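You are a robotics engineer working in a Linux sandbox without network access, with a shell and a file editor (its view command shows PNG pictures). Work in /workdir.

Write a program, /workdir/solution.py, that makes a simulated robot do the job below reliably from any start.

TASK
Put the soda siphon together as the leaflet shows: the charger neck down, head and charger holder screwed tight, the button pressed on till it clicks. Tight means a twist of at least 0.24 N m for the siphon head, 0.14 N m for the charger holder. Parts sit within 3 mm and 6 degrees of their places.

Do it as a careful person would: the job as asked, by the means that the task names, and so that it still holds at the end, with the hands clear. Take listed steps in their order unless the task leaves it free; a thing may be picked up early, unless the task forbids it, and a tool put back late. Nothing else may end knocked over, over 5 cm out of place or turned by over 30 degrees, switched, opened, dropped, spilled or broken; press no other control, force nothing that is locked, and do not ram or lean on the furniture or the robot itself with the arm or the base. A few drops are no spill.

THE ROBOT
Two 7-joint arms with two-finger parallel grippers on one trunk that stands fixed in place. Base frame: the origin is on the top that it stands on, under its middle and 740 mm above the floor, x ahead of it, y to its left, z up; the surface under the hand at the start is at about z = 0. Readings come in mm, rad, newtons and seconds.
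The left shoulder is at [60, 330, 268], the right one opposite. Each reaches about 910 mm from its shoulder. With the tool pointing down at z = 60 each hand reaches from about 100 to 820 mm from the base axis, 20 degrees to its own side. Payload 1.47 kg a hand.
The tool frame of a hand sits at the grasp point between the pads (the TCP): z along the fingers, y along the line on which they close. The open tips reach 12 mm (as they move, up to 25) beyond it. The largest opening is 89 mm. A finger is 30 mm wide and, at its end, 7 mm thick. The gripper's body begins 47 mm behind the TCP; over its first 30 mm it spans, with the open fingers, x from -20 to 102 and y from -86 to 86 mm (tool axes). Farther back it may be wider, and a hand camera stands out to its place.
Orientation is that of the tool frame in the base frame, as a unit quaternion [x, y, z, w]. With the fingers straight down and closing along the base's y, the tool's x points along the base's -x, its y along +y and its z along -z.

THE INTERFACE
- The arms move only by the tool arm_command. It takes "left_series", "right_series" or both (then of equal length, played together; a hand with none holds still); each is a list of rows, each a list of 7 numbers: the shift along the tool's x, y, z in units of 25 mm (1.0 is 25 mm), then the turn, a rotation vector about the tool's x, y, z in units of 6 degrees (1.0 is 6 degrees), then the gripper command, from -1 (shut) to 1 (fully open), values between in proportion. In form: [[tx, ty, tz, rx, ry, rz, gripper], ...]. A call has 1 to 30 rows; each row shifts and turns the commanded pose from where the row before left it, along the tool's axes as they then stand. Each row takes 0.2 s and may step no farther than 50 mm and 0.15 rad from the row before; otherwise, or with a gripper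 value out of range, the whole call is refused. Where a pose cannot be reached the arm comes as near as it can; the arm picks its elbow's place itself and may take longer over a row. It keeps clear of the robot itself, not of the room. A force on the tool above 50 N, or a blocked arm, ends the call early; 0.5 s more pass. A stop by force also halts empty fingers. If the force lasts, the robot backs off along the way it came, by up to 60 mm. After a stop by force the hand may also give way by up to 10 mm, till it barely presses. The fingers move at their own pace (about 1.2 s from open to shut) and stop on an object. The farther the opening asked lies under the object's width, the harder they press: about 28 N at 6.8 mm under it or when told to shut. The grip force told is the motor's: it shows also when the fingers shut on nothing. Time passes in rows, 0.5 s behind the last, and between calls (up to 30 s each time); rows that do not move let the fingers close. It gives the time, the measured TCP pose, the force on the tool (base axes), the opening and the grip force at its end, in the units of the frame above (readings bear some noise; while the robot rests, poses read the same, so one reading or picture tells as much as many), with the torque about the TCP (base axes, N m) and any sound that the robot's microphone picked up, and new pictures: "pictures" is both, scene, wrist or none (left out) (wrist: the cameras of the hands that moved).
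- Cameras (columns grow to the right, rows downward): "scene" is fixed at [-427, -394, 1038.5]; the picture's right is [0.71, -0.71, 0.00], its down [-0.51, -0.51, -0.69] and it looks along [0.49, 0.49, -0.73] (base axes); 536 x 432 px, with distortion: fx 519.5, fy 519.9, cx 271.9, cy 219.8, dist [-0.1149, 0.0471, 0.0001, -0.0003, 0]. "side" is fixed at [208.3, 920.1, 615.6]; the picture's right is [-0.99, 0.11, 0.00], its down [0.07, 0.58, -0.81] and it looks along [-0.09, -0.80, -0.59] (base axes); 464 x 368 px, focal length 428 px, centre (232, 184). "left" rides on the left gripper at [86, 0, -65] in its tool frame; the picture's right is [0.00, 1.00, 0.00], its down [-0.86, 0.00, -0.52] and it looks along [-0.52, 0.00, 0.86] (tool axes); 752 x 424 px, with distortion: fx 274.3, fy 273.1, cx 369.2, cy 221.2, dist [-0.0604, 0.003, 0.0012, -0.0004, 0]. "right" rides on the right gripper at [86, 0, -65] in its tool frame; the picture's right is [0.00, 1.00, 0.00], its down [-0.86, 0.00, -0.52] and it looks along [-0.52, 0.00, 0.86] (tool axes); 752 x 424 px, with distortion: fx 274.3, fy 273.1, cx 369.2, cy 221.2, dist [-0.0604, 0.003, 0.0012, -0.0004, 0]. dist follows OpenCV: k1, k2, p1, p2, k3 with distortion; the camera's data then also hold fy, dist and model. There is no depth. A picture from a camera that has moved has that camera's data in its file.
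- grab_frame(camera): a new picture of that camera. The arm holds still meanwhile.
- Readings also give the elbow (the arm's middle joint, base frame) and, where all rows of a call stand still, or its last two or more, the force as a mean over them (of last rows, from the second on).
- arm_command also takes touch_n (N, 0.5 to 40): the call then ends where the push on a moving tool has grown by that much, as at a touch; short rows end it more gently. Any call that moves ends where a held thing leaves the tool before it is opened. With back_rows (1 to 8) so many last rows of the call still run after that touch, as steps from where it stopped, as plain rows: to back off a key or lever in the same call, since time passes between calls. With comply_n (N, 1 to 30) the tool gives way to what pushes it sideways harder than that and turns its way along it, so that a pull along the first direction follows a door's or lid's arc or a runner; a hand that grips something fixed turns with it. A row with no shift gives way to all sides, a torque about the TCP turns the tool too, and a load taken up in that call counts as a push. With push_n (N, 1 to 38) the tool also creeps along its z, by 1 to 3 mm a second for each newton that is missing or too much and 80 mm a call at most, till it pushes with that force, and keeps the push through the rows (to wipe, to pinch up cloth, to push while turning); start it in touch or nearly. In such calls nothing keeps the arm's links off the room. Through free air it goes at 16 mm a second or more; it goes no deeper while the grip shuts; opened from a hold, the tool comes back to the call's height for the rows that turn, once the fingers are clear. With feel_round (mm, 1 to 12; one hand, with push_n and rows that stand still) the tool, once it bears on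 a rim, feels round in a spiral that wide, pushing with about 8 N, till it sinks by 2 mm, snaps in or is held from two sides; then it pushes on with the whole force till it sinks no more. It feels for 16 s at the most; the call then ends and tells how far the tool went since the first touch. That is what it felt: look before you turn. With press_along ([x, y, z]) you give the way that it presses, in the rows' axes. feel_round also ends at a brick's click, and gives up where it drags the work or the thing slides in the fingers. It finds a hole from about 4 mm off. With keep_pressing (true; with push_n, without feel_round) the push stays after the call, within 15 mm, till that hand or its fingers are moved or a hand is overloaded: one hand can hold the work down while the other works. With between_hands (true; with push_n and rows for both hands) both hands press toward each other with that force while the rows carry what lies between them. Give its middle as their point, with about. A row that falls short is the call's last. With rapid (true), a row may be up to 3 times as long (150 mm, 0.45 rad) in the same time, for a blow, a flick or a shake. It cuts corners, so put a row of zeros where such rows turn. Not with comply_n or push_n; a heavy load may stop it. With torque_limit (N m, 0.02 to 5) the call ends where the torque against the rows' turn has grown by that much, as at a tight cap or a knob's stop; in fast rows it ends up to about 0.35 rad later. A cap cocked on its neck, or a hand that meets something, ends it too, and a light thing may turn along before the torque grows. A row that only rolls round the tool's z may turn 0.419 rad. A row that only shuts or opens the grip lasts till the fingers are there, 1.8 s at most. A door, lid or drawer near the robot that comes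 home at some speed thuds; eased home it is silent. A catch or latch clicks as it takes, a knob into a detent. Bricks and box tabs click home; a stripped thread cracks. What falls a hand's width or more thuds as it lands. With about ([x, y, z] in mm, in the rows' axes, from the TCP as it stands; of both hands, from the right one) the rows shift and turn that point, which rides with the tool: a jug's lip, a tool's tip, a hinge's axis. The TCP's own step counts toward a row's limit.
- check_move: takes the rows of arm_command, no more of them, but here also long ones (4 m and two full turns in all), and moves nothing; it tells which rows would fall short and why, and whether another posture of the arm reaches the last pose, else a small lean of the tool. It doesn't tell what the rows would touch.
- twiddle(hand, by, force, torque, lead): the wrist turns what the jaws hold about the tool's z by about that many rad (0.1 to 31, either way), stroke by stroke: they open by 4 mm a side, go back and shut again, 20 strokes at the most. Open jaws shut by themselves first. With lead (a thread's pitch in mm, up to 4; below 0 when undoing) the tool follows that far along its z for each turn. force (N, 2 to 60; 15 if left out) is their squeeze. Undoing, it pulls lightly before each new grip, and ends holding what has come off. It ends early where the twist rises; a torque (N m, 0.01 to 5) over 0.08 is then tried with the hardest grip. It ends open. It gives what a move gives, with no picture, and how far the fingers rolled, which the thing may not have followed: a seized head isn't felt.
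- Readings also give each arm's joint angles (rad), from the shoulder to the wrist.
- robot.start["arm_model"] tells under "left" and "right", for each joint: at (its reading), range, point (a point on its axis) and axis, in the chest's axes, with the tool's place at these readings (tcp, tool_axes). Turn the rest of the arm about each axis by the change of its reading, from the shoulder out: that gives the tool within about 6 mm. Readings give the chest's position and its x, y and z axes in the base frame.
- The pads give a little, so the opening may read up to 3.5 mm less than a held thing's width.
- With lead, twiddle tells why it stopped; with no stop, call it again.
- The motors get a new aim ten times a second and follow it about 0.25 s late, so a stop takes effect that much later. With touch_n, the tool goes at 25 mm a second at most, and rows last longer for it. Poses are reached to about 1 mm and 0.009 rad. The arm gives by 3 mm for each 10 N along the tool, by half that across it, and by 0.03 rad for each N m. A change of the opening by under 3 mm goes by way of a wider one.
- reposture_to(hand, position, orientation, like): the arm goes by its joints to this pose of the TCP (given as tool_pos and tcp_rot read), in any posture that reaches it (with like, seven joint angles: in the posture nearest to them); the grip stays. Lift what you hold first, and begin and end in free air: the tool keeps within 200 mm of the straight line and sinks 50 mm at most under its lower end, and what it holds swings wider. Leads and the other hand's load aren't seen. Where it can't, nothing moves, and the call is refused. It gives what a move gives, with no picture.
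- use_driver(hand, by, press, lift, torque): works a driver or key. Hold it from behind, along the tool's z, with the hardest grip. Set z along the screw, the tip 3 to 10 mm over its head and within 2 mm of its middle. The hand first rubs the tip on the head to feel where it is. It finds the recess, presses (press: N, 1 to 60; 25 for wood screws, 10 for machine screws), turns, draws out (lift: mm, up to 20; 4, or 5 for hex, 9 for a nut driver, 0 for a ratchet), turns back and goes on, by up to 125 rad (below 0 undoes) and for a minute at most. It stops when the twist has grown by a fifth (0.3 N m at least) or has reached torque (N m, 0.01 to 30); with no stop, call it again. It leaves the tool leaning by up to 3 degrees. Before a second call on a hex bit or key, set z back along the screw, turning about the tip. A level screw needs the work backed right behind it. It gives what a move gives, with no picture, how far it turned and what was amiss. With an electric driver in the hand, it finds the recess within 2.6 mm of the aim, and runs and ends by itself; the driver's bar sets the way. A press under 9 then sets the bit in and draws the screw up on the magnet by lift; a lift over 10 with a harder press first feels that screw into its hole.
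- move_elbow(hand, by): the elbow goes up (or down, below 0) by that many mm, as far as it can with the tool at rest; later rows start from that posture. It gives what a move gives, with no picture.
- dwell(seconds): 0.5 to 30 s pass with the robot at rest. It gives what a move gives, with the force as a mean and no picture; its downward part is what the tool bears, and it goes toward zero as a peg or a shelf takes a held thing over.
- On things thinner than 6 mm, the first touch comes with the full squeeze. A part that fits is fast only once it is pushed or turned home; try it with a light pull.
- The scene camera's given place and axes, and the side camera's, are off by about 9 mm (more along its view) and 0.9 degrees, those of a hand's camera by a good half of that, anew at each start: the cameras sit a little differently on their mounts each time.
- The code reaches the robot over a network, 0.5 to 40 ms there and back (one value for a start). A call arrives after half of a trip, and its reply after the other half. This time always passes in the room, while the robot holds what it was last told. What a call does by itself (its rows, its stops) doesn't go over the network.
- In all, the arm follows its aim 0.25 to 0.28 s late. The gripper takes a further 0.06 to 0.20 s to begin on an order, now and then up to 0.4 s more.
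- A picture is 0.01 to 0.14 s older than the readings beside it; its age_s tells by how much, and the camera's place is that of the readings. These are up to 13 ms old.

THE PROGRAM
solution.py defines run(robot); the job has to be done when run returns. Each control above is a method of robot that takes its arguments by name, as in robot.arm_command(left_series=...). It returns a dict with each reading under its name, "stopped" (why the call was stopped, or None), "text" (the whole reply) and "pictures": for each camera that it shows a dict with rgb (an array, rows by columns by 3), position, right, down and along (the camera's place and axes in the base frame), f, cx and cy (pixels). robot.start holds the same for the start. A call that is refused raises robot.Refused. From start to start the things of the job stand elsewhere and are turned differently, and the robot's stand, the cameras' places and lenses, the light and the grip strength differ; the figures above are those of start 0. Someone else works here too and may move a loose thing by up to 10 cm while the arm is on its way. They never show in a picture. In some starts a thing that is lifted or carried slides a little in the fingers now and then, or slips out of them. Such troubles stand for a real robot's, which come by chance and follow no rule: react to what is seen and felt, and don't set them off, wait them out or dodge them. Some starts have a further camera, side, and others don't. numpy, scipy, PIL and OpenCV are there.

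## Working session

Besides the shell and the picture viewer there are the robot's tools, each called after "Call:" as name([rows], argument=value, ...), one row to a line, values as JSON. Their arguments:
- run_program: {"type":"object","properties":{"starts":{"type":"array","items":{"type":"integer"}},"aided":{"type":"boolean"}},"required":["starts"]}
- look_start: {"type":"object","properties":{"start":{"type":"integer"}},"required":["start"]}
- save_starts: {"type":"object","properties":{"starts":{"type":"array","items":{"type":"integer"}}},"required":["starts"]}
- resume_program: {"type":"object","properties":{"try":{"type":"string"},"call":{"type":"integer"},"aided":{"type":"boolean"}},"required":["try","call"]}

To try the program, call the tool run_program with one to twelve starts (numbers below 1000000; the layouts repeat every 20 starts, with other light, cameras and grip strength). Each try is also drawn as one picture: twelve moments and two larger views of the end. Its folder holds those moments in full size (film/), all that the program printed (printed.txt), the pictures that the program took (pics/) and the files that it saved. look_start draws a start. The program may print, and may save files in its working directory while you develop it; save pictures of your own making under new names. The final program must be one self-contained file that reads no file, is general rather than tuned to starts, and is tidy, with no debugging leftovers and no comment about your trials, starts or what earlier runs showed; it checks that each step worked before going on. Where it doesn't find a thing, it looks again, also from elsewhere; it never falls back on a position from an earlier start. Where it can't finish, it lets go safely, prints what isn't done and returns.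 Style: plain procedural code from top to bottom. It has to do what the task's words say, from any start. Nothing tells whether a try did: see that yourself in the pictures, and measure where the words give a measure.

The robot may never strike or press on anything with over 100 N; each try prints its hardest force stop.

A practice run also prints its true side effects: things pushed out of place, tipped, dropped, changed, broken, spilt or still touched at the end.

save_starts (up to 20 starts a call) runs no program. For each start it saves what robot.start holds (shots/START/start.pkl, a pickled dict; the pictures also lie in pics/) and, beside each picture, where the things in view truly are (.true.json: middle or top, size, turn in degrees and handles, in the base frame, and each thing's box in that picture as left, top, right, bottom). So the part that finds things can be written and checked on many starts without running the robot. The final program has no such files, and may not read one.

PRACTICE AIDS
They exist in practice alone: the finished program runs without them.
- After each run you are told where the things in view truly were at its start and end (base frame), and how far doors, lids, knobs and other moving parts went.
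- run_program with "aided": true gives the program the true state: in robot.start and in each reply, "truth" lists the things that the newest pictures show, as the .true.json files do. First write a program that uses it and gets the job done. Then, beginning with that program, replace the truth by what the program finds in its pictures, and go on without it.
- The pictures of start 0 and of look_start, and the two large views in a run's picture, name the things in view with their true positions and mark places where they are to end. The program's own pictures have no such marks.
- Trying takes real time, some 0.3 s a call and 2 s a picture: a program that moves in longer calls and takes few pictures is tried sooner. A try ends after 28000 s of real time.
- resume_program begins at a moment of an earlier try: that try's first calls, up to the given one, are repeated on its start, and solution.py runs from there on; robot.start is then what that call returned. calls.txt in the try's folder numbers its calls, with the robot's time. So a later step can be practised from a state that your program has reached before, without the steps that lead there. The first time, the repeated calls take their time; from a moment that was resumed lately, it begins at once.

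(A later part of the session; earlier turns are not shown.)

```bash
cd /workdir; cat dev/p7_survey.py dev/p8_plan.py
```

```text
# ---------------------------------------------------------------- looking round

def sight_of(view, points):
    """How well a view shows each point, from 0 to 1."""
    way = points - camera_of(view)[0]
    far = np.linalg.norm(way, axis=1)
    seen = project(view, points)[1] & (robot_depth(view, way / far[:, None]) > far)
    return seen * np.minimum((480 / far) ** 2, 1)


def high_postures(hand, count):
    """Postures, by chance, from which the hand looks down on the table from over all things on it."""
    joints = state['dice'].uniform([-2.0, -0.9, 0, 1.2, -0.45, -0.45, -2.8], [2.5, 0.2, 0, 2.5, 0.45, 0.45, 2.8], (30 * count, 7))
    joints[:, 5] += math.pi - joints[:, 3] - joints[:, 1]
    places, rots = tool_poses(hand, joints)
    chosen = np.flatnonzero((places[:, 2] > 340) & (places[:, 2] < 420) & (rots[:, 2, :] @ [-0.52, 0, 0.86] < -0.72))[:3 * count]
    chosen = chosen[clearance(hand, joints[chosen], WIDEST) > 26][:count]
    return [(joints[i], (places[i], rots[i])) for i in chosen]


def survey(count, near=None):
    """Take so many pictures with the free hands that the table, or its part near a spot, is seen well in several."""
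    points = table_cells(35, 20).reshape(-1, 3) + UP * 20
    if near is None:
        points = points[wall_distance(points) > (200 if state['keep above'] else 0)]
    else:
        points = points[np.argsort(np.linalg.norm(points - near, axis=1))[:110]]
    points = points[room_distance(points) > 15]
    free = [hand for hand in HANDS if state['load'][hand] is None]
    for hand in HANDS if near is None else free:
        park(hand)
    options = [(hand, joints, sight_of(planned_view(hand, joints, tool), points))
               for hand in free for joints, tool in high_postures(hand, 120)]
    wanted, chosen = np.ones(len(points)), []
    for _ in range(min(count, len(options))):
        spent = [hand for hand in HANDS if sum(other == hand for other, _ in chosen) >= 0.6 * count + 0.5]
        gains = [(0.2 if hand in spent else 1.0) * (wanted @ sight) for hand, _, sight in options]
        hand, joints, sight = options.pop(int(np.argmax(gains)))
        wanted *= 1 - 0.55 * sight
        chosen.append((hand, joints))
    views = []
    for hand in free:
        for joints in sorted((joints for other, joints in chosen if other == hand), key=lambda joints: joints[0]):
            if travel(hand, joints):
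                views.append(take_view(hand))
        park(hand)
    return views


def take_stock(start_views):
    """Find the table, how the hand cameras sit, and the things. Till then the arms stay over all of them."""
    find_table(start_views)
    state['keep above'] = LEAFLET_SIZE[2] + 10
    views = [view for view in start_views if view['name'] in HANDS]
    for count in (12, 8, 8):
        views += survey(count)
        spots = calibrate(views[-20:])
        if 'leaflet' not in world and (pose := find_leaflet(views, spots)):
            world['leaflet'] = pose
        if 'leaflet' in world:
            find_standing([name for name in (*MARKS, 'riser tube') if name not in world], views)
        if len(world) == len(SHAPES):
            state['keep above'] = 0.0
            return
    raise Stuck('not found: ' + ', '.join(name for name in SHAPES if name not in world))


def search(name):
    """Look for a thing that has gone: round where it was last, then all over the table."""
    spot, views = state['last seen'][name], []
    for count, near, reach, least in ((5, spot, 260, SHOWS), (12, None, 2000, SHOWS), (10, None, 2000, SHOWS - 0.07)):
        views += survey(count, near)
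        find_part(name, views, spot, reach, least)
        if name in world:
            return
    raise Stuck(f'the {name} is nowhere to be seen')


def look_at(hand, name):
    """Take a close picture of a thing and note how it stands. Returns the picture, and the move from how it stood to that."""
    view, before = take_view(hand), world[name]
    pose, match = fit_pose(name, [view], before, doubts_of(name, before, 4.0))
    log_fit('look', name, pose, match)  #DEV
    if match > SHOWS - 0.06 * (tilt_of(before[1]) > 0.2):
        world[name] = pose
    else:
        state['last seen'][name] = world.pop(name)[0]
        find_part(name, [view], before[0], 130, SHOWS + 0.1)
    if name not in world or np.linalg.norm(middle_of(name, world[name]) - middle_of(name, before)) > 8 or match < SHOWS - 0.06:
        raise Trouble(f'the {name} is not where it was')
    return view, compose(pose, invert(before))


def right_way_round(name, view, pose):
    """The button's ends differ only by the dark bore in its foot. Returns its pose, turned over if the view shows the other end."""
    facing = unit(camera_of(view)[0] - middle_of(name, pose)) @ pose[1][:, 2]
    if name != 'button' or abs(facing) < 0.34:
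        return pose
    rings = np.array([[radius * heading(angle) + UP * (14.4 if facing > 0 else 1) for angle in np.arange(12) * math.pi / 6]
                      for radius in (1.2, 2.8, 7.3)])
    light = sample(view['rgb'].sum(-1, dtype=np.float32), project(view, pose[0] + rings @ pose[1].T)[0])
    state['bore'] = facing, light[:2].min() / np.median(light[2])  #DEV
    has_bore = light[:2].min() < (0.35 if view['held'] else 0.75) * np.median(light[2])
    return pose if has_bore == (facing < 0) else moved(name, pose, np.concatenate([np.zeros(3), math.pi * pose[1][:, 0]]))


def check_rest(name, view):
    """A fallen part that was found from afar may turn out, from close by, to rest in another way."""
    pose = world[name]
    spot = (pose[0] + STREAK[name][3] * pose[1][:, 2]) * [1, 1, 0]
    rivals = fit_fallen(name, [view], spot, math.atan2(pose[1][1, 2], pose[1][0, 2])) + [fit_standing(name, [view], spot, 3.0)]
    rivals = [rival for rival, match in rivals if match > SHOWS and rival[1][:, 2] @ pose[1][:, 2] < 0.95]
    best = max(rivals, key=lambda rival: evidence_for(name, [view], rival), default=pose)
    log('  rest', name, evidence_for(name, [view], pose), evidence_for(name, [view], best), tilt_of(pose[1]), tilt_of(best[1]))  #DEV
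    clearly_better = evidence_for(name, [view], best) > 1.06 * evidence_for(name, [view], pose) + 1.5
    world[name] = right_way_round(name, view, best if clearly_better else pose)
    if world[name][1][:, 2] @ pose[1][:, 2] < 0.95:
        raise Trouble(f'the {name} does not lie as it seemed to')


def fit_widely(name, views, guess, doubts, wider):
    """Fit a part close to a guess, or so many times farther off if it clearly matches better there."""
    close, far = [fit_pose(name, views, guess, np.array(doubts) * np.reshape(scale, (-1, 1))) for scale in (1.0, wider)]
    return far if far[1] > close[1] + 0.06 else close


def measure_load(view):
    """Find how the held part sits between the fingers: it may have slid along the pads, or swung on them."""
    hand, (name, grip), (place, rot) = view['name'], view['held'], view['tool']
    pose = compose(view['tool'], grip)
    swing = 0.04 * rot[:, 1]
    doubts = [[*(2.0 * rot[:, 0]), 0, 0, 0], [*(2.0 * rot[:, 2]), 0, 0, 0], [*(0.8 * rot[:, 1]), 0, 0, 0],
              [*np.cross(swing, middle_of(name, pose) - place - 18 * rot[:, 2]), *swing], [0, 0, 0, *(0.05 * pose[1][:, 2])]]
    count = 4 + has_spout(name)
    pose, match = fit_widely(name, [view], pose, doubts[:count], [3.0, 3.0, 1.0, 3.0, 2.0][:count])
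    if name in state['last seen']:
        pose = right_way_round(name, view, pose)
    log_load(name, compose(view['tool'], grip), pose, match, rot)  #DEV
    if match > 0.25:
        state['load'][hand] = name, compose(invert(view['tool']), pose)


# ---------------------------------------------------------------- the parts' measures, and plans for handling them

ORDER = ('level tube', 'riser tube', 'gasket', 'head', 'button', 'charger', 'holder')

# how near to a part's foot the fingers may come, and its width there
GRASP = {'bottle': (124, 35), 'level tube': (32, 32), 'riser tube': (124, 12), 'gasket': (1, 31),
         'head': (50, 26), 'button': (3, 19), 'charger': (30, 18), 'holder': (38, 36)}
PLAY = 19.0         # by so much the fingers open wider than a part
NEARLY_SHUT = 2.0   # their opening when they shove one

# in the bottle's frame: where a part's foot comes to rest, its height at the first touch, and how much higher it may be let go
SEAT = {'level tube': ((0, 0, 108), 140, 14), 'riser tube': ((0, 0, 29), 149, 10), 'gasket': ((0, 0, 152), 165, 5),
        'head': ((0, 0, 137.2), 165, 4), 'button': ((41, 0, 174), 183, 2), 'charger': ((0, 0, 174), 198, 6),
        'holder': ((0, 0, 186), 238, 6)}

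# height of a screwed part's foot when tight, and of the finger tips over it; the twist that it is given, and the least that will do
THREAD = {'head': (128, 47.5, 0.40, 0.29), 'holder': (174, 38, 0.25, 0.18)}
PITCH = 3.0
SPOUT_REACH = 83.0           # the radius that the spout sweeps while the head is turned
SPOUT_ROOM = 1.1             # the angle that the spout keeps from the hand that holds the bottle
LOOKING_ROLLS = (0.0, 1.5)   # the spout may be hidden in one picture from above, but not in two that are rolled like this

YAWS = np.arange(18) * math.pi / 9
GOOD = 20.0        # the rating of a way that needs no better one


def gripping(name, yaw, lean, shy):
    """The tool on an upright part, in the part's frame.

    A leaning hand takes it near the pads' lower corner. A shy one reaches only just past the part's middle."""
    height, width = GRASP[name]
    rot, aside = tool_down(yaw, lean), np.clip(25 * lean, -10, 10)
    back = min((15 + abs(aside)) * math.cos(lean) - 8, 0.35 * (HEIGHT[name] - height) / max(abs(math.tan(lean)), 0.01))
    tips = UP * (height + (15 - abs(aside)) * abs(math.sin(lean))) - shy * math.copysign(back, lean) * heading(yaw)
    return tips - rot @ [aside, 0, tip_reach(width)], rot


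def pad_corners(tips, rot):
    return tips[..., None, :] + np.array([[-15, 0, 0], [15, 0, 0], [-15, 0, -30], [15, 0, -30]]) @ rot.T


def pinch(name, rot, floor):
    """Where a tool with these axes best takes a part, however it lies, with its pads no nearer to the part's foot than floor.

    Both pads are to bear on the part, opposite each other. Returns the tool's pose and the part's width there, or None."""
    pose = world[name]
    middle = middle_of(name, pose)
    skin = (skin_of(name, pose) - middle) @ rot
    corner = skin.min(0) * [1, 0, 1] - [27, 0, 27]
    cells = np.round((skin - corner)[:, ::2] / 1.5).astype(int)
    flanks = np.full((2, *cells.max(0) + 19), -99, np.float32)
    for flank, side in zip(flanks, (-1, 1)):
        np.maximum.at(flank, tuple(cells.T), side * skin[:, 1])
    pads = np.lib.stride_tricks.sliding_window_view(flanks, (21, 21), (1, 2))
    spots = np.argwhere(np.ones(pads.shape[1:3]))
    tips = corner + [15, 0, 30] + 1.5 * np.insert(spots, 1, 0, axis=1)
    corners = pad_corners(middle + tips @ rot.T, rot)
    allowed = ((corners[..., 2] > 1.5) & ((corners - pose[0]) @ pose[1][:, 2] > floor)).all(1)
    if not allowed.any():
        return None
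    pads, tips = pads[:, spots[allowed, 0], spots[allowed, 1]], tips[allowed]
    reaches = pads.max((2, 3))
    inset = np.minimum(10 - np.abs(np.arange(-10, 11)), 3) / 3
    bearing = ((pads > np.maximum(reaches[..., None, None] - 0.6, -90)).all(0) * np.outer(inset, inset)).sum((1, 2))
    worth = 1.5 * np.minimum(bearing, 20) - 0.2 * np.linalg.norm(tips - [0, 0, 12], axis=1)
    widths = reaches.sum(0)
    chosen = np.flatnonzero((bearing >= 3) & (widths <= WIDEST - 12))
    if not len(chosen):
        return None
    tips[:, 1] = (reaches[1] - reaches[0]) / 2
    width = float(widths[chosen[worth[chosen].argmax()]])
    places = middle + (tips[chosen] - UP * tip_reach(width)) @ rot.T
    fingers = hand_balls(min(width + PLAY, WIDEST))[8:]
    gaps = (room_distance(places[:, None] + fingers[:, :3] @ rot.T, (name,)) - fingers[:, 3]).min(1)
    best = np.argmax(worth[chosen] + np.minimum(gaps, 10) - 100 * (gaps < 2.5))
    return (places[best], rot), float(widths[chosen[best]])


def lean_in(grip):
    """The lean that the hand has when the part in it is upright; above 0 the camera is on the lower side."""
    return math.atan2(-grip[1][0, 2], -grip[1][2, 2])


def fit_to_seat(name, grip, width):
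    """Whether a part that is held like this can be put on its seat."""
    corners = (pad_corners(UP * tip_reach(width), np.eye(3)) - grip[0]) @ grip[1][:, 2]
    return abs(grip[1][1, 2]) < 0.1 and -1.65 < lean_in(grip) < 1.35 and corners.min() > GRASP[name][0] - 5


def grips_on(name, lean, manner):
    """Groups of tool poses that take a part firmly or shyly for its seat, or else anyhow; each with the part's width."""
    pose, anyhow = world[name], manner == 'anyhow'
    if tilt_of(pose[1]) < 0.1 and not anyhow:
        return [([compose(pose, gripping(name, yaw, lean, manner == 'shyly')) for yaw in YAWS], GRASP[name][1])]
    if manner == 'shyly':
        return []
    yaws = math.atan2(pose[1][1, 2], pose[1][0, 2]) + np.arange(4) * math.pi / 2 if abs(pose[1][2, 2]) < 0.98 else YAWS
    rots = [rot for rot in (tool_down(yaw, lean) for yaw in yaws) if anyhow or rot[:, 2] @ pose[1][:, 2] < 0.1]
    grips = filter(None, (pinch(name, rot, -999 if anyhow else GRASP[name][0] - 1) for rot in rots))
    return [([tool], width) for tool, width in grips if anyhow or fit_to_seat(name, compose(invert(tool), pose), width)]


def lifts_clear(name, offsets):
    """Whether a part touches nothing when it is taken from its place by way of these offsets."""
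    balls = load_balls(name, world[name])
    along = np.vstack([np.linspace(a, b, 5) for a, b in zip(offsets, offsets[1:])])
    skip = (name, 'bottle' if world[name][0][2] > 20 else 'rack' if name == 'riser tube' else name)
    gaps = (room_distance(balls[:, :3] + along[:, None], skip) - balls[:, 3]).min(1)
    return gaps.min() > min(gaps[-1] - 1, 3)


def grasp_paths(name, tools):
    """Paths from hovering to gripping: from above, or sidelong to a part that stands under something."""
    above = np.outer((130 if name == 'riser tube' and tilt_of(world[name][1]) < 0.1 else 70, 42, 0), UP)
    paths = [[shifted(tool, by) for by in above] for tool in tools] if lifts_clear(name, above) else []
    for tool in tools if abs(tools[0][1][2, 2]) < 0.98 else ():
        back = -unit(tool[1][:, 2] * [1, 1, 0])
        sidelong = [80 * back + 45 * UP, 50 * back + 6 * UP, 4 * UP, 0 * UP]
        if not lifts_clear(name, above) and lifts_clear(name, sidelong):
            paths.append([shifted(tool, by) for by in sidelong])
    return paths


def seat_of(name):
    """Where a part's foot is to rest, and the height from which on it may touch. The bottle's seat is its site on the table."""
    if name == 'bottle':
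        return state['site'], 4.0
    return compose(world['bottle'], standing(*SEAT[name][0]))[0], SEAT[name][1]


def plan_placing(name, hand, grip, waits=(0.0, 0.5, 1.0)):
    """The way of a held part to its seat: by a spot from which the camera sees past it to the seat, then straight down."""
    foot, touch = seat_of(name)
    camera, angle = np.array([86.0, 0.0, -65.0]), 0.3 - 0.2 * lean_in(grip)
    paths = []
    for yaw in YAWS:
        seated = compose(standing(*foot, yaw), invert(grip))
        over, rot = shifted(seated, UP * (touch + 25 - foot[2])), seated[1]
        ray = rot @ [-math.sin(angle), 0.0, math.cos(angle)]
        far = max((over[0] + rot @ camera - UP * touch)[2] / -ray[2], 125.0)
        paths.append([(foot * [1, 1, 0] + UP * touch - far * ray - rot @ camera, rot), over, seated])
    for wait in waits:
        way = best_way(hand, paths, GRASP[name][1] + PLAY, ('bottle',) * (name != 'bottle'),
                       waiting_posture(other_hand(hand), wait), (name, grip))
        if way:
            return way
    return None


def laying(name, grip, width):
    """The hand's lean, and its height, at which a held part best comes to stand or lie on the table; and how far amiss that is."""
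    options = []
    for lean in np.arange(-0.95, 0.46, 0.05):
        rot = tool_down(0.0, lean)
        pose = compose((np.zeros(3), rot), grip)
        height = -skin_of(name, pose)[:, 2].min()
        fall = max(1.5 - height - pad_corners(rot[:, 2] * tip_reach(width), rot)[:, 2].min(), 0)
        tilt = tilt_of(pose[1])
        amiss = 0.2 + abs(tilt - RESTS[name][0][0]) if tilt > 0.3 or name in ('riser tube', 'charger') else 4 * tilt
        options.append((amiss + 0.04 * fall + 0.05 * abs(lean), lean, height + fall))
    return min(options)


def plan_grasp(name, manner='firmly', waits=(0.0, 0.5, 1.0)):
    """The way to take a part, with the hand as upright as may be, such that it can be put on its seat, or else laid down better."""
    best, grips = None, {}
    price = 12 if tilt_of(world[name][1]) < 0.1 else 0
    for wait in waits:
        for leans in ((0.0,), (0.25, -0.25), (0.5, -0.5), (0.8, -0.8), (1.05, -1.05)):
            for lean in leans:
                grips[lean] = grips.get(lean) or grips_on(name, lean, manner)
                for tools, width in grips[lean]:
                    paths = grasp_paths(name, tools)
                    for hand in HANDS:
                        way = best_way(hand, paths, min(width + PLAY, WIDEST), (name,), waiting_posture(other_hand(hand), wait))
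                        if way and (best is None or way['rating'] - price * abs(lean) > best['rating']):
                            rating = min(way['rating'], onward_rating(name, way, width, manner == 'anyhow')) - price * abs(lean)
                            best = best_of([best, rating > -40 and dict(way, rating=rating, part=width)])
            if best and price and best['rating'] > GOOD - price * abs(leans[0]) - 4:
                return best
        if best and best['rating'] > 6:
            break
    return best


def onward_rating(name, way, width, anyhow):
    """How well a part that was taken this way can be brought on. A hand that lies flat at the seat sees and aims less well."""
    grip = compose(invert(way['path'][-1]), world[name])
    if anyhow:
        amiss = laying(name, grip, width)[0]
        end_to_end = abs(grip[1][1, 2]) > 0.5
        return GOOD + 10 - 25 * amiss - 18 * end_to_end if amiss < 0.9 else -99
    pose = world.pop(name)
    onward = plan_placing(name, way['hand'], grip, (0.0,))
    world[name] = pose
    return onward['rating'] + 5 - 12 * max(abs(lean_in(grip)) - 1.05, 0) if onward else -99


def openness(spots, skip=()):
    """How much room a hand has over spots on the table."""
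    room = np.minimum(room_distance(spots + UP * 30, skip), room_distance(spots + UP * 200, skip) - 20)
    return np.minimum(room, wall_distance(spots) - 60)


def shove_paths(name, pose, way, length):
    """Paths on which the shut fingers come down behind a part, and push it a length along a way."""
    fingers, middle, across = hand_balls(NEARLY_SHUT), middle_of(name, pose), np.cross(UP, way)
    backs, paths = np.arange(0.0, 110, 3), []
    for yaw in math.atan2(way[1], way[0]) + np.arange(12) * math.pi / 6:
        for lean in (0.0, 0.3, -0.4, 0.6, -0.8):
            rot = tool_down(yaw, lean)
            balls, radii = fingers[:, :3] @ rot.T, fingers[:, 3]
            balls += (height := UP * (3.5 - (balls[:, 2] - radii).min()))
            pushing = balls[balls[:, 2] < middle[2] + 8] @ across
            for aside in (pushing.min() - 2, pushing.mean(), pushing.max() + 2):
                place = middle * [1, 1, 0] - aside * across
                close = (thing_distance(place - backs[:, None, None] * way + balls, name, pose) - radii).min(1) < 4
                spots = place + np.outer(np.linspace(0, length + 6, 5) - max(backs[close], default=0) - 3, way)
                if (room_distance(spots[:, None] + balls) - radii).min() > 2:
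                    paths.append([(spot + height, rot) for spot in (spots[0] + 80 * UP, *spots)])
    return paths


def plan_shoving(name):
    """The way to shove a part that is hemmed in on the table toward the open."""
    pose = world.pop(name)
    balls, steps, ways = load_balls(name, pose), np.arange(0.0, 161, 5), []
    angles = math.atan2(pose[1][1, 2], pose[1][0, 2]) + np.arange(16) * math.pi / 8
    for angle in angles if skin_of(name, pose)[:, 2].min() < 4 else ():
        shifts = np.outer(steps, heading(angle))
        gaps = (room_distance(balls[:, :3] + shifts[:, None]) - balls[:, 3]).min(1)
        spots = middle_of(name, pose) * [1, 1, 0] + shifts
        free = (np.minimum.accumulate(gaps) > min(gaps[0], 2) - 3) & on_table(spots + 60 * heading(angle), 40)
        gains = (np.minimum(openness(spots), 90) - openness(spots[0]) - 0.1 * steps) * free
        for k in {gains[:count].argmax() for count in (9, 17, len(steps))}:
            paths = shove_paths(name, pose, heading(angle), steps[k])[:60] if gains[k] > 2 else []
            for hand in HANDS:
                way = best_way(hand, paths, NEARLY_SHUT, (), waiting_posture(other_hand(hand), 0.0))
                ways.append(way and dict(way, rating=min(way['rating'], GOOD) + 0.4 * gains[k] - 12, to=spots[k]))
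    world[name] = pose
    return best_of(ways)


def plan_fetching(name):
    """The way to take a part, or else to shove it free. One that seems out of reach is to be looked for again."""
    way = plan_grasp(name)
    if way is None or way['rating'] < 4:
        way = best_of([way, plan_grasp(name, 'shyly')])
    if way is None:
        ways = filter(None, (plan_grasp(name, 'anyhow'), plan_shoving(name)))
        way = max(ways, key=lambda way: way['rating'] + state['dice'].normal(0, 8), default=None)
    if way is None:
        state['last seen'][name] = world.pop(name)[0] * [1, 1, 0]
    return way


def free_sites(count, skip=()):
    """Free spots on the table, those that both arms reach best first, and not too close to each other."""
    spots = table_cells(20, 90).reshape(-1, 3)
    room = openness(spots, skip)
    worth = np.minimum(room, 130) - 0.3 * np.linalg.norm(spots - [260, 0, 0], axis=1) - 1e3 * (room < 55)
    sites = []
    for spot in spots[np.argsort(-worth)[:300]]:
        if all(np.linalg.norm(spot - site) > 60 for site in sites):
            sites.append(spot)
    return sites[:count]


def plan_laying(hand):
    """The way to put the held part down on a free spot, if possible such that it can then be taken for its seat."""
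    name, grip = state['load'][hand]
    _, lean, height = laying(name, grip, opening_of(hand))
    ways = []
    for site in free_sites(4):
        for yaw in YAWS[::2]:
            rot = tool_down(yaw, lean)
            tool = site - middle_of(name, compose((np.zeros(3), rot), grip)) * [1, 1, 0] + UP * height, rot
            path = [shifted(tool, UP * up) for up in (70, 14, 0)]
            ways.append(best_way(hand, [path], min(opening_of(hand) + PLAY, WIDEST), (), waiting_posture(other_hand(hand), 0.0), (name, grip)))
    ways = sorted(filter(None, ways), key=lambda way: -min(way['rating'], GOOD))
    for way in ways[:12] if 'bottle' in world else ():
        place, rot = compose(way['path'][-1], grip)
        lying = resting(name, middle_of(name, (place, rot)), *RESTS[name][0], math.atan2(rot[1, 2], rot[0, 2]))
        world[name] = lying if tilt_of(rot) > 0.3 else standing(*place[:2], 0.0, yaw_of(rot))
        onward = plan_grasp(name, waits=(0.0,))
        del world[name]
        if onward and onward['rating'] > 8:
            return way
    return ways[0] if ways else None


def plan_looking():
    """The way for a free hand to two spots from which its camera looks down on the siphon."""
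    top = world['bottle'][0] + UP * max([140] + [place[2] + HEIGHT[name] for name, (place, _) in stack.items()])
    rots = [[tool_down(yaw - roll, lean) for roll in LOOKING_ROLLS] for yaw in YAWS for lean in (0.0, -0.4)]
    paths = [[(top - rot @ [20, 0, 85], rot) for rot in pair] for pair in rots]
    return best_of(best_way(hand, paths, 60.0, (), waiting_posture(other_hand(hand), 0.0)) for hand in HANDS if not state['load'][hand])


def turning_pose(name, yaw, foot_height):
    """The tool straight on a part that is being screwed on."""
    return world['bottle'][0] + UP * (foot_height + THREAD[name][1] + tip_reach(GRASP[name][1])), tool_down(yaw)


def plan_turning(name, hand):
    """The way to screw a part on from above, in strokes as long as there is room for."""
    best = None
    for stroke in (5.4, 3.6, 1.8):
        paths = [[turning_pose(name, yaw - angle, stack[name][0][2] + 55) for angle in LOOKING_ROLLS]
                 + [turning_pose(name, yaw - angle, THREAD[name][0] + 8) for angle in np.arange(0, stroke + 0.1, 0.9)] for yaw in YAWS]
        way = best_way(hand, paths, GRASP[name][1] + PLAY, ('bottle',), waiting_posture(other_hand(hand), 0.0))
        best = best_of([best, way and dict(way, stroke=stroke, rating=way['rating'] - 2 * (5.4 - stroke))])
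        if best and best['rating'] > GOOD - 5:
            break
    return best


def plan_hold(hand, beside, spout=None):
    """The way for a hand to hold the bottle from the side, away from the spout if its direction is given."""
    paths = []
    for yaw in np.arange(24) * math.pi / 12:
        if spout is None or math.cos(spout - 0.35 - (yaw + math.pi)) < math.cos(SPOUT_ROOM + 0.35):
            paths += [[(world['bottle'][0] + UP * (92 + up) - (8 + back) * heading(yaw), tool_down(yaw, math.pi / 2 - 0.4))
                       for back, up in ((90, 40), (45, 8), (0, 0))]]
    parts = dict(stack)
    stack.clear()
    way = best_way(hand, paths, WIDEST, ('bottle',), beside)
    stack.update(parts)
    return way and dict(way, beside=None)


def plan_screwing(name):
    """The way to screw a part on with that hand which best leaves the other one room to hold the bottle."""
    ways = []
    for hand in HANDS:
        way = plan_turning(name, hand)
        if way:
            hold = plan_hold(other_hand(hand), way['postures'][2])
            ways.append(dict(way, hold=hold, rating=min(way['rating'], hold['rating'] + 5) if hold else way['rating'] - 30))
    return best_of(ways)


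def site_rating(site, to_beat):
    """Go through the rest of the job in thought with the bottle at a site; returns the rating of its hardest step."""
    things, parts, spout = dict(world), dict(stack), site + UP * 160
    rating = min(room_distance(spout[None], ('bottle', 'rack', *ORDER))[0], wall_distance(spout)) - SPOUT_REACH
    world['bottle'] = site, world['bottle'][1]
    for name in ORDER:
        if name in world and tilt_of(world[name][1]) < 0.1:
            way = plan_grasp(name, waits=(0.0,))
            rating = min(rating, way['rating'] if way else 0.0)
            state.setdefault('site log', []).append((name, way and (way['hand'], round(way['rating']))))  #DEV
        world.pop(name, None)
        stack.setdefault(name, standing(*SEAT[name][0]))
        if name in THREAD and name not in state['done']:
            way = plan_screwing(name)
            rating = min(rating, way['rating'] if way else -50.0)
            state['site log'].append(way and (way['hand'], round(way['rating'])))  #DEV
        if rating <= to_beat:
            break
    stack.clear()
    stack.update(parts)
    world.update(things)
    return rating


def choose_site():
    """Leave the bottle where it is if the job can be done there; otherwise find it a better site."""
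    state['site log'] = []  #DEV
    state['site'], rating = None, site_rating(world['bottle'][0], -np.inf) + 6
    for site in free_sites(5, ('bottle',)):
        if rating > GOOD - 4:
            break
        if (better := site_rating(site, rating)) > rating:
            state['site'], rating = site, better
    log('site', state['site'], rating, state['site log'][:9])  #DEV
```

```bash
cd /workdir; grep -n "button" runs/039_start24/printed.txt | head -5; awk 'NR>=1' runs/039_start24/printed.txt | tail -110 | cut -c1-220
```

```text
10:[61] found button [359.91 108.16   0.  ] 0.73 off [-0.09  0.16  0.  ]
14:[61] site None 21.669956541254436 [('level tube', ('left', 16)), ('riser tube', ('left', 35)), ('gasket', ('right', 26)), ('head', ('right', 36)), ('left', 27), ('button', ('left', 36)), ('charger', ('left', 20)), ('holder', ('left', 36)), ('left', 27)]
117:[754] plan_fetching button left rating 36 [ 0.64 -0.1   0.    2.57  0.    0.67 -2.5 ] tool z [ 0.  0. -1.]
118:[772]   look button [359.51 108.74   0.  ] 0.81 off truth [-0.49  0.74  0.  ] true tilt 0 
119:[778]   shut on button 18.6 21.2 [-1.   0.4 -0.2]
```

```bash
cd /workdir; grep -v '^\s*$' runs/039_start24/printed.txt | tail -n +115 | cut -c1-240; ls runs/039_start24; cat dev/x_drop3.py; cat dev/devlog.py
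```

```text
[745]   seated head [162.42 110.22 129.1 ] 0.67 off truth [ 0.75 -0.71  1.1 ] yaw -1 true tilt 0 
The head is screwed on with 0.39 N m.
[754] plan_fetching button left rating 36 [ 0.64 -0.1   0.    2.57  0.    0.67 -2.5 ] tool z [ 0.  0. -1.]
[772]   look button [359.51 108.74   0.  ] 0.81 off truth [-0.49  0.74  0.  ] true tilt 0 
[778]   shut on button 18.6 21.2 [-1.   0.4 -0.2]
[790] DROPPED button [202.12 148.23   0.  ] [([219.0, 127.0, 8.0], 180)]
Trouble: test drop.
[790] ^
[823] found button [219.16 127.55  14.43] 0.53 off [ 0.16  0.55 14.43]
[823] FORCED button (np.float64(31.784453496233688), array([219.16, 127.55,   6.93]), array([252.87, 211.  ,   0.  ]), array([ 0.,  0., -1.]))
[823] plan_fetching button right rating 32 [1.09 0.54 0.   1.66 0.24 1.5  0.35] tool z [-0.44 -0.35 -0.83]
[864] SHOVE button [219.16 127.55   6.93] [252.87 211.     0.  ] open 22
The button is hemmed in; shoving it free.
[922] found button [221.96 180.13  14.43] 0.60 off [-0.04  0.13 14.43]
[922] plan_fetching button left rating 22 [ 0.47 -0.37 -0.07  2.8   0.43  1.18  0.55] tool z [-0.52 -0.22 -0.83]
[958] SHOVE button [221.96 180.13   6.93] [263.38 197.72   0.  ] open 51
The button is hemmed in; shoving it free.
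[1008] found button [266.53 197.85  14.43] 0.58 off [-0.47 -0.15 14.43]
[1008] plan_fetching button left rating 16 [ 1.7   0.61 -0.94  2.15  0.08  1.62  2.63] tool z [-0.43  0.75 -0.5 ]
[1043]   look button [267.8  197.45  14.43] 0.63 off truth [ 0.8  -0.55 14.43] true tilt 180 
[1043]   rest button 32.626378722969086 24.866554744668715 3.141592653589793 0.0
[1049]   shut on button 18.9 21.2 [-0.5  0.4  0.1]
[1052] plan_laying left left rating 35 [ 1.01 -0.12  0.1   2.61 -0.31  0.58 -1.78] tool z [ 0.2   0.   -0.98]
[1067]   call left [252.1  -1.4  28.1] F [0.1 0.6 1.4] Tz -0.01 w 18.9 21.0 stopped in row 9 (left hand): the force on the tool changed by as much as was asked; the c 
[1110] found button [259.7   -1.67   0.  ] 0.71 off [-0.3   0.33  1.  ]
[1110] plan_fetching button left rating 36 [ 1.03 -0.05 -0.    2.52 -0.    0.68 -2.11] tool z [ 0.  0. -1.]
[1122]   look button [260.83  -1.34   0.  ] 0.70 off truth [0.83 0.66 1.  ] true tilt 86 
[1122]   rest button 24.67972423111296 31.102576962904237 0.0 1.5707963267948963
Trouble: the button does not lie as it seemed to.
[1122] ^
[1122] plan_fetching button right rating 34 [ 0.94  0.06 -0.04  2.36  0.26  0.9  -2.4 ] tool z [-0.25  0.01 -0.97]
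[1140]   look button [252.51  -1.19   9.4 ] 0.60 off truth [-7.49  0.81 10.4 ] true tilt 86 
[1140]   rest button 25.91707615786025 26.76983216832801 1.5707963267948963 1.5707963267948963
[1146]   shut on button 18.7 21.2 [-1.  -0.9  0.7]
[1148] plan_placing button right rating 32 [1.06 0.99 0.01 0.78 0.69 2.56 0.7 ] tool z [-0.74 -0.62 -0.25]
[1157]   look bottle [159.96 110.03  -0.  ] 0.32 off truth [-2.04 -0.97 -0.  ] true tilt 0 head off truth [-1.71 -0.9   0.  ] yaw 1 true tilt 0
Trouble: the bottle is not where it was.
[1157] ^
[1187] found bottle [162.18 110.66   0.  ] 0.69 off [ 0.18 -0.34  0.  ]
[1187] plan_placing button right rating 32 [1.06 0.99 0.01 0.77 0.69 2.57 0.71] tool z [-0.74 -0.62 -0.25]
[1198]   look bottle [159.72 109.63   0.  ] 0.36 off truth [-2.28 -1.37  0.  ] true tilt 0 head off truth [-1.95 -1.31  0.  ] yaw 2 true tilt 0
[1198]   load button slid [ 2.34 -0.35  1.14] swung 0.1 0.58 off truth [-1.75 -0.14  0.87] true tilt 1 | before off truth [-1.13 -0.08  3.42] true tilt 1
[1204]   call right [145.4  99.2 210.5] F [0.8 0.  0.6] Tz -0.01 w 18.7 20.9 stopped in row 4 (right hand): the force on the tool changed by as much as was asked; the  
[1204]   lowered button short 10.3 aside [-0.66  0.25] [0.8 0.  0.6] 
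[1209]   call right [146.5 101.2 211.4] F [0.1 1.  1.5] Tz 0.01 w 18.7 20.3 stopped in row 4 (right hand): the force on the tool changed by as much as was asked; the  
[1209]   lowered button short 11.4 aside [0.28 2.13] [0.1 1.  1.5] 
[1212]   call right [144.9  97.3 210.2] F [ 0.  -0.6  0.8] Tz 0.04 w 18.7 21.1 stopped in row 5 (right hand): the force on the tool changed by as much as was asked; the  
[1212]   lowered button short 10.0 aside [-1.25 -1.48] [ 0.  -0.6  0.8] 
[1217]   call right [147.2  99.1 210.8] F [-0.6  0.3  0.5] Tz -0.01 w 18.7 20.3 stopped in row 4 (right hand): the force on the tool changed by as much as was asked; the  
[1217]   lowered button short 10.6 aside [1.07 0.34] [-0.6  0.3  0.5] 
[1222]   call right [143.6  99.3 211.3] F [ 0.4 -0.5  0. ] Tz 0.01 w 18.7 20.8 stopped in row 5 (right hand): the force on the tool changed by as much as was asked; the  
[1222]   lowered button short 11.1 aside [-2.53  0.54] [ 0.4 -0.5  0. ] 
[1226]   call right [146.7  96.4 212.8] F [-1.  -0.3  1.1] Tz 0.01 w 18.7 20.7 stopped in row 3 (right hand): the force on the tool changed by as much as was asked; the  
[1226]   lowered button short 12.8 aside [ 0.39 -2.51] [-1.  -0.3  1.1] 
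Trouble: the button does not go in.
[1226] ^
[1229] plan_placing button right rating 32 [0.7  1.13 0.93 0.85 0.22 2.4  1.08] tool z [-0.74 -0.62 -0.25]
[1230]   look bottle [159.78 109.96   0.  ] 0.32 off truth [-1.22 -1.04  0.  ] true tilt 0 head off truth [-1.89 -0.97  0.  ] yaw 2 true tilt 0
Trouble: the bottle is not where it was.
[1230] ^
[1265] found bottle [161.64 110.67  -0.  ] 0.66 off [ 0.64 -0.33 -0.  ]
[1265] plan_placing button right rating 33 [1.06 0.99 0.01 0.77 0.69 2.57 0.71] tool z [-0.74 -0.62 -0.25]
[1280]   look bottle [159.45 109.8    0.  ] 0.32 off truth [-1.55 -1.2   0.  ] true tilt 0 head off truth [-2.22 -1.13  0.  ] yaw 2 true tilt 0
Trouble: the bottle is not where it was.
[1280] ^
[1329] found bottle [161.57 110.8    0.  ] 0.63 off [ 0.57 -0.2   0.  ]
[1329] plan_placing button right rating 33 [1.06 0.99 0.01 0.77 0.69 2.57 0.71] tool z [-0.74 -0.62 -0.25]
[1346]   look bottle [159.11 109.52   0.  ] 0.34 off truth [-1.89 -1.48  0.  ] true tilt 0 head off truth [-2.56 -1.41  0.  ] yaw 2 true tilt 0
Trouble: the bottle is not where it was.
[1346] ^
[1374]   POSTURE differs [ 1.73 -1.1  -0.34  1.99 -0.27  1.8  -2.73] [ 1.32 -0.98 -0.28  2.   -0.05  1.75 -3.03]
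[1381] found bottle [162.01 110.93   0.  ] 0.65 off [ 1.01 -0.07  0.  ]
[1381] plan_placing button right rating 33 [1.06 1.   0.01 0.77 0.69 2.57 0.71] tool z [-0.74 -0.62 -0.25]
[1395]   look bottle [159.12 109.38   0.  ] 0.34 off truth [-1.88 -1.62  0.  ] true tilt 0 head off truth [-2.56 -1.55  0.  ] yaw 3 true tilt 0
Trouble: the bottle is not where it was.
[1395] ^
[1435] found bottle [162.09 110.96   0.  ] 0.72 off [ 1.09 -0.04  0.  ]
[1435] plan_placing button right rating 33 [1.06 1.   0.01 0.77 0.69 2.57 0.71] tool z [-0.74 -0.62 -0.25]
[1452]   look bottle [160.04 110.07   0.  ] 0.34 off truth [-0.96 -0.93  0.  ] true tilt 0 head off truth [-1.63 -0.86  0.  ] yaw 2 true tilt 0
Trouble: the bottle is not where it was.
[1452] ^
[1460]   POSTURE differs [ 0.46 -0.88  0.4   1.91  0.08  1.63  1.44] [ 0.92 -0.76  0.26  1.91 -0.18  1.65  1.72]
[1468] refused left [ 87.11   0.54 367.66] [ 1.64 -0.37  0.    2.   -0.21  1.67 -0.73]
[1491] found bottle [162.25 110.6    0.  ] 0.68 off [ 1.25 -0.4   0.  ]
[1491] plan_placing button right rating 33 [1.06 0.99 0.01 0.77 0.69 2.57 0.71] tool z [-0.74 -0.62 -0.25]
[1508]   look bottle [159.96 110.11   0.  ] 0.35 off truth [-1.04 -0.89  0.  ] true tilt 0 head off truth [-1.71 -0.82  0.  ] yaw 0 true tilt 0
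Trouble: the bottle is not where it was.
[1508] ^
[1545] found bottle [162.18 110.86   0.  ] 0.71 off [ 1.18 -0.14  0.  ]
[1545] plan_placing button right rating 33 [1.06 1.   0.01 0.77 0.69 2.57 0.71] tool z [-0.74 -0.62 -0.25]
[1561]   look bottle [159.93 109.89   0.  ] 0.36 off truth [-1.07 -1.11  0.  ] true tilt 0 head off truth [-1.74 -1.04  0.  ] yaw 1 true tilt 0
Trouble: the bottle is not where it was.
[1561] ^
[1588] found bottle [161.91 110.84  -0.  ] 0.69 off [ 0.91 -0.16 -0.  ]
[1588] plan_placing button right rating 33 [1.06 0.99 0.01 0.77 0.69 2.57 0.71] tool z [-0.74 -0.62 -0.25]
[1603]   look bottle [159.99 109.88  -0.  ] 0.35 off truth [-1.01 -1.12 -0.  ] true tilt 0 head off truth [-1.68 -1.05  0.  ] yaw 2 true tilt 0
Trouble: the bottle is not where it was.
[1603] ^
Stopped, because time after time the bottle is not where it was. Not done: button, charger, holder.
[1605] plan_laying right right rating 35 [ 0.96  0.04 -0.04  2.37  0.26  0.9  -2.4 ] tool z [-0.25  0.   -0.97]
[1609]   call right [186.7 127.5 226.8] F [-0.6 -0.1  1.8] Tz -0.03 w 18.7 21.1 stopped (right hand): the force on the tool passed its limit at 67 N (the readings are fro 
[1609] plan_laying right right rating 34 [-0.15  0.09  1.07  2.38  0.16  0.88 -2.32] tool z [-0.25  0.   -0.97]
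[1613]   call right [243.9 105.  221.2] F [ 2.1 -0.3  3.6] Tz -0.05 w 18.7 20.9 stopped (right hand): the force on the tool passed its limit at 58 N (the readings are fro 
[1613] plan_laying right right rating 30 [ 2.04  0.11 -1.12  2.36  0.37  0.92 -2.49] tool z [-0.25  0.   -0.97]
[1617]   call right [254.1  59.2 141.3] F [ 0.3 -0.6  0.6] Tz -0.03 w 18.7 21.1  ['heard: thud']
calls.txt
film
film.png
pics
printed.txt
solution.py
view001.pkl
view002.pkl
view003.pkl
view004.pkl
view005.pkl
view006.pkl
view007.pkl
view008.pkl
view009.pkl
view010.pkl
view011.pkl
view012.pkl
view013.pkl
view014.pkl
view015.pkl
view016.pkl
view017.pkl
view018.pkl
view019.pkl
view020.pkl
view021.pkl
view022.pkl
view023.pkl
view024.pkl
view025.pkl
view026.pkl
view027.pkl
view028.pkl
view029.pkl
view030.pkl
view031.pkl
view032.pkl
view033.pkl
view034.pkl
view035.pkl
view036.pkl
view037.pkl
view038.pkl
view039.pkl
view040.pkl
view041.pkl
view042.pkl
view043.pkl
view044.pkl
view045.pkl
view046.pkl
view047.pkl
view048.pkl
view049.pkl
view050.pkl
view051.pkl
view052.pkl
view053.pkl
view054.pkl
view055.pkl
view056.pkl
view057.pkl
view058.pkl
view059.pkl
view060.pkl
view061.pkl
view062.pkl
view063.pkl
view064.pkl
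view065.pkl
view066.pkl
view067.pkl
view068.pkl
view069.pkl
view070.pkl
view071.pkl
view072.pkl
view073.pkl
view074.pkl
view075.pkl
view076.pkl
view077.pkl
view078.pkl
view079.pkl
view080.pkl
view081.pkl
view082.pkl
view083.pkl
view084.pkl
view085.pkl
view086.pkl
view087.pkl
view088.pkl
view089.pkl
view090.pkl
view091.pkl
view092.pkl
view093.pkl
view094.pkl
view095.pkl
view096.pkl
view097.pkl
view098.pkl
view099.pkl
view100.pkl
view101.pkl
view102.pkl
view103.pkl
view104.pkl
view105.pkl
view106.pkl
view107.pkl
view108.pkl
view109.pkl
view110.pkl
view111.pkl
view112.pkl
view113.pkl
view114.pkl
view115.pkl
view116.pkl
view117.pkl
view118.pkl
view119.pkl
view120.pkl
view121.pkl
view122.pkl
view123.pkl
view124.pkl
view125.pkl
view126.pkl
view127.pkl
view128.pkl
view129.pkl

_put_on, _plan_fetching = put_on, plan_fetching
def put_on(hand):
    name = state['load'][hand][0]
    pick = int(abs(state['robot'].start['left_tool_pos'][0]) * 10) % 2
    if name in state.setdefault('dropped', []) or name not in (('level tube', 'button', 'holder'), ('riser tube', 'gasket', 'charger'))[pick]:
        return _put_on(hand)
    state['dropped'].append(name)
    dice = np.random.default_rng(int(abs(world['bottle'][0][0]) * 100) + len(state['dropped']))
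    for k in range(200):
        target = world['bottle' if dice.uniform() < 0.7 else 'rack'][0]
        d = heading(dice.uniform(0, 6.3))
        spot = target - d * (55 + k * 0.5)
        if room_distance(spot[None] + UP * 20)[0] < 12 or not on_table(spot, 200) or not on_table(target, 150): continue
        tip = turn_by([0, dice.choice([-1.0, 1.0, 0.7, -0.7]), 0])
        paths = []
        for yaw in YAWS:
            rot = turn_by(UP * yaw) @ tip
            pose = spot - rot[:, 2] * HEIGHT[name] / 2, rot
            pose = shifted(pose, UP * (25 - skin_of(name, pose)[:, 2].min()))
            tool = compose(pose, invert(state['load'][hand][1]))
            paths.append([shifted(tool, -25 * d), shifted(tool, 0 * d)])
        way = best_way(hand, paths, GRASP[name][1] + PLAY, (), None, state['load'][hand])
        if way and way['rating'] > 12 and travel(hand, way['postures'][0]): break
    else:
        return _put_on(hand)
    state['last seen'][name] = load_pose(hand)[0] * [1, 1, 0]
    state['load'][hand] = None
    state['width'][hand] = GRASP[name][1] + PLAY
    play(hand, rows_to(hand, way['path'][1], 12) + rows_to(hand, shifted(way['path'][0], 30 * UP), 12, start=way['path'][1]) + still_rows(hand, 10))
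    r = state['robot'].grab_frame(camera='scene')
    log('DROPPED', name, spot, [(t['centre'], t['tilt']) for t in r['truth'] if t['name'] == LONG[name]])
    state['force shove'] = name
    raise Trouble('test drop')
def plan_fetching(name):
    if state.get('force shove') == name:
        way = plan_shoving(name)
        log('FORCED', name, way and (way['rating'], middle_of(name, world[name]), way['to'], world[name][1][:, 2]))
        if way: return way
        state['force shove'] = None
    return _plan_fetching(name)
_shove = shove
def shove(name, way):
    state['force shove'] = None
    log('SHOVE', name, middle_of(name, world[name]), way['to'], 'open %.0f' % openness(middle_of(name, world[name]) * [1, 1, 0], (name,)))
    _shove(name, way)
_finish = finish
def finish():
    _finish()
    print('\n' * 3000)


import pickle, time
np.set_printoptions(precision=2, suppress=True, linewidth=200)
def log(*a):
    print('[%.0f]' % state['now']['time_s'], *a)
def log_call(hand):
    now = state['now']
    extra = [l for l in now['text'].split('\n') if l and not l.startswith(('time_s', 'left_', 'right_', 'chest', 'left joints', 'right joints', 'stops so far', 'hardest press', 'stopped', 'The force', 'truth'))]
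    if now['stopped'] or extra or state.get('verbose'):
        log('  call', hand, np.array(now[hand + '_tool_pos']), 'F', np.array(now[hand + '_ft_force']), 'Tz', now[hand + '_wrist_torque'][2], 'w', now[hand + '_opening'], now[hand + '_gripper_force'], (now['stopped'] or '')[:90], str(extra or '')[:200])
def log_posture(hand, like):
    if np.abs(like - joints_of(hand)).max() > 0.3:
        log('  POSTURE differs', like, joints_of(hand))
def true_off(name, pose):
    t = state.get('fresh', {}).get(name)
    if t is None: return ''
    return 'off truth %s' % (pose[0] - t[0]) + (' yaw %.0f' % math.degrees((yaw_of(pose[1]) - yaw_of(t[1]) + math.pi) % (2 * math.pi) - math.pi) if name == 'head' else '') + ' true tilt %s' % state['tilts'].get(name)
def log_found(name, match):
    t = state.get('truth', {}).get(name)
    log('found', name, world[name][0], '%.2f' % match, '' if t is None else 'off %s' % (world[name][0] - t[0]))
def log_fit(what, name, pose, match):
    log(' ', what, name, pose[0], '%.2f' % match, true_off(name, pose), 'head ' + true_off('head', compose(pose, stack['head'])) if name == 'bottle' and 'head' in stack else '')
def log_load(name, before, pose, match, rot):
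    log('  load', name, 'slid', (pose[0] - before[0]) @ rot, 'swung %.1f' % np.degrees(turn_of(pose[1] @ before[1].T) @ rot[:, 1]), '%.2f' % match, true_off(name, pose), '| before', true_off(name, before))
LONG = {'bottle': 'siphon bottle', 'level tube': 'level tube', 'riser tube': 'riser tube', 'gasket': 'gasket ring', 'head': 'siphon head', 'button': 'push button', 'charger': 'gas charger', 'holder': 'charger holder', 'rack': 'tube holder', 'leaflet': 'soda siphon leaflet'}
def true_world(truth):
    out = {}
    for t in truth or []:
        for short, long in LONG.items():
            if t['name'] == long:
                yaw = math.radians(t['yaw']); c = np.array(t['centre'], float)
                if short == 'head': c = c - 27.5 * heading(yaw)
                out[short] = standing(c[0], c[1], t['foot_top_z'][0], yaw)
    return out
def dump(cam, name):
    r = state['robot'].grab_frame(camera=cam)
    d = {k: v for k, v in state['now'].items() if k not in ('pictures', 'text', 'truth')}
    d['pic'] = r['pictures'][cam]; d['cam'] = cam; d['truth'] = r.get('truth')
    pickle.dump(d, open(name + '.pkl', 'wb'))
    return d
def show(d, *names):
    for t in d.get('truth') or []:
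        if any(n in t['name'] for n in names): log('   truth', t['name'], t['centre'], t['yaw'], t['tilt'], t['foot_top_z'])
def begin0(robot):
    state.update(robot=robot, now=robot.start, width={h: WIDEST for h in HANDS}, load={h: None for h in HANDS}, dice=np.random.default_rng(0), mount={}, trail={h: [] for h in HANDS}, heard=''); state.update({'keep above': 0.0, 'tried': [], 'done': set(), 'misses': 0, 'site': None, 'last seen': {}, 'way back': {h: [] for h in HANDS}})
def keep_view(view, reply={}):
    state['fresh'] = true_world(reply.get('truth')); state['truth'] = {**state.get('truth', {}), **state['fresh']}
    state['tilts'] = {k: t['tilt'] for k, v in LONG.items() for t in reply.get('truth') or [] if t['name'] == v}
    state['nview'] = state.get('nview', 0) + 1
    if state.get('save', True):
        pickle.dump({k: v for k, v in view.items()} | {'n': state['nview'], 't': state['now']['time_s'], 'mounts': dict(state['mount']), 'world': dict(world), 'stack': dict(stack), 'load': dict(state['load']), 'tag': state.get('tag'), 'truth': dict(state['truth']), 'raw truth': reply.get('truth')}, open('view%03d.pkl' % state['nview'], 'wb'))
```

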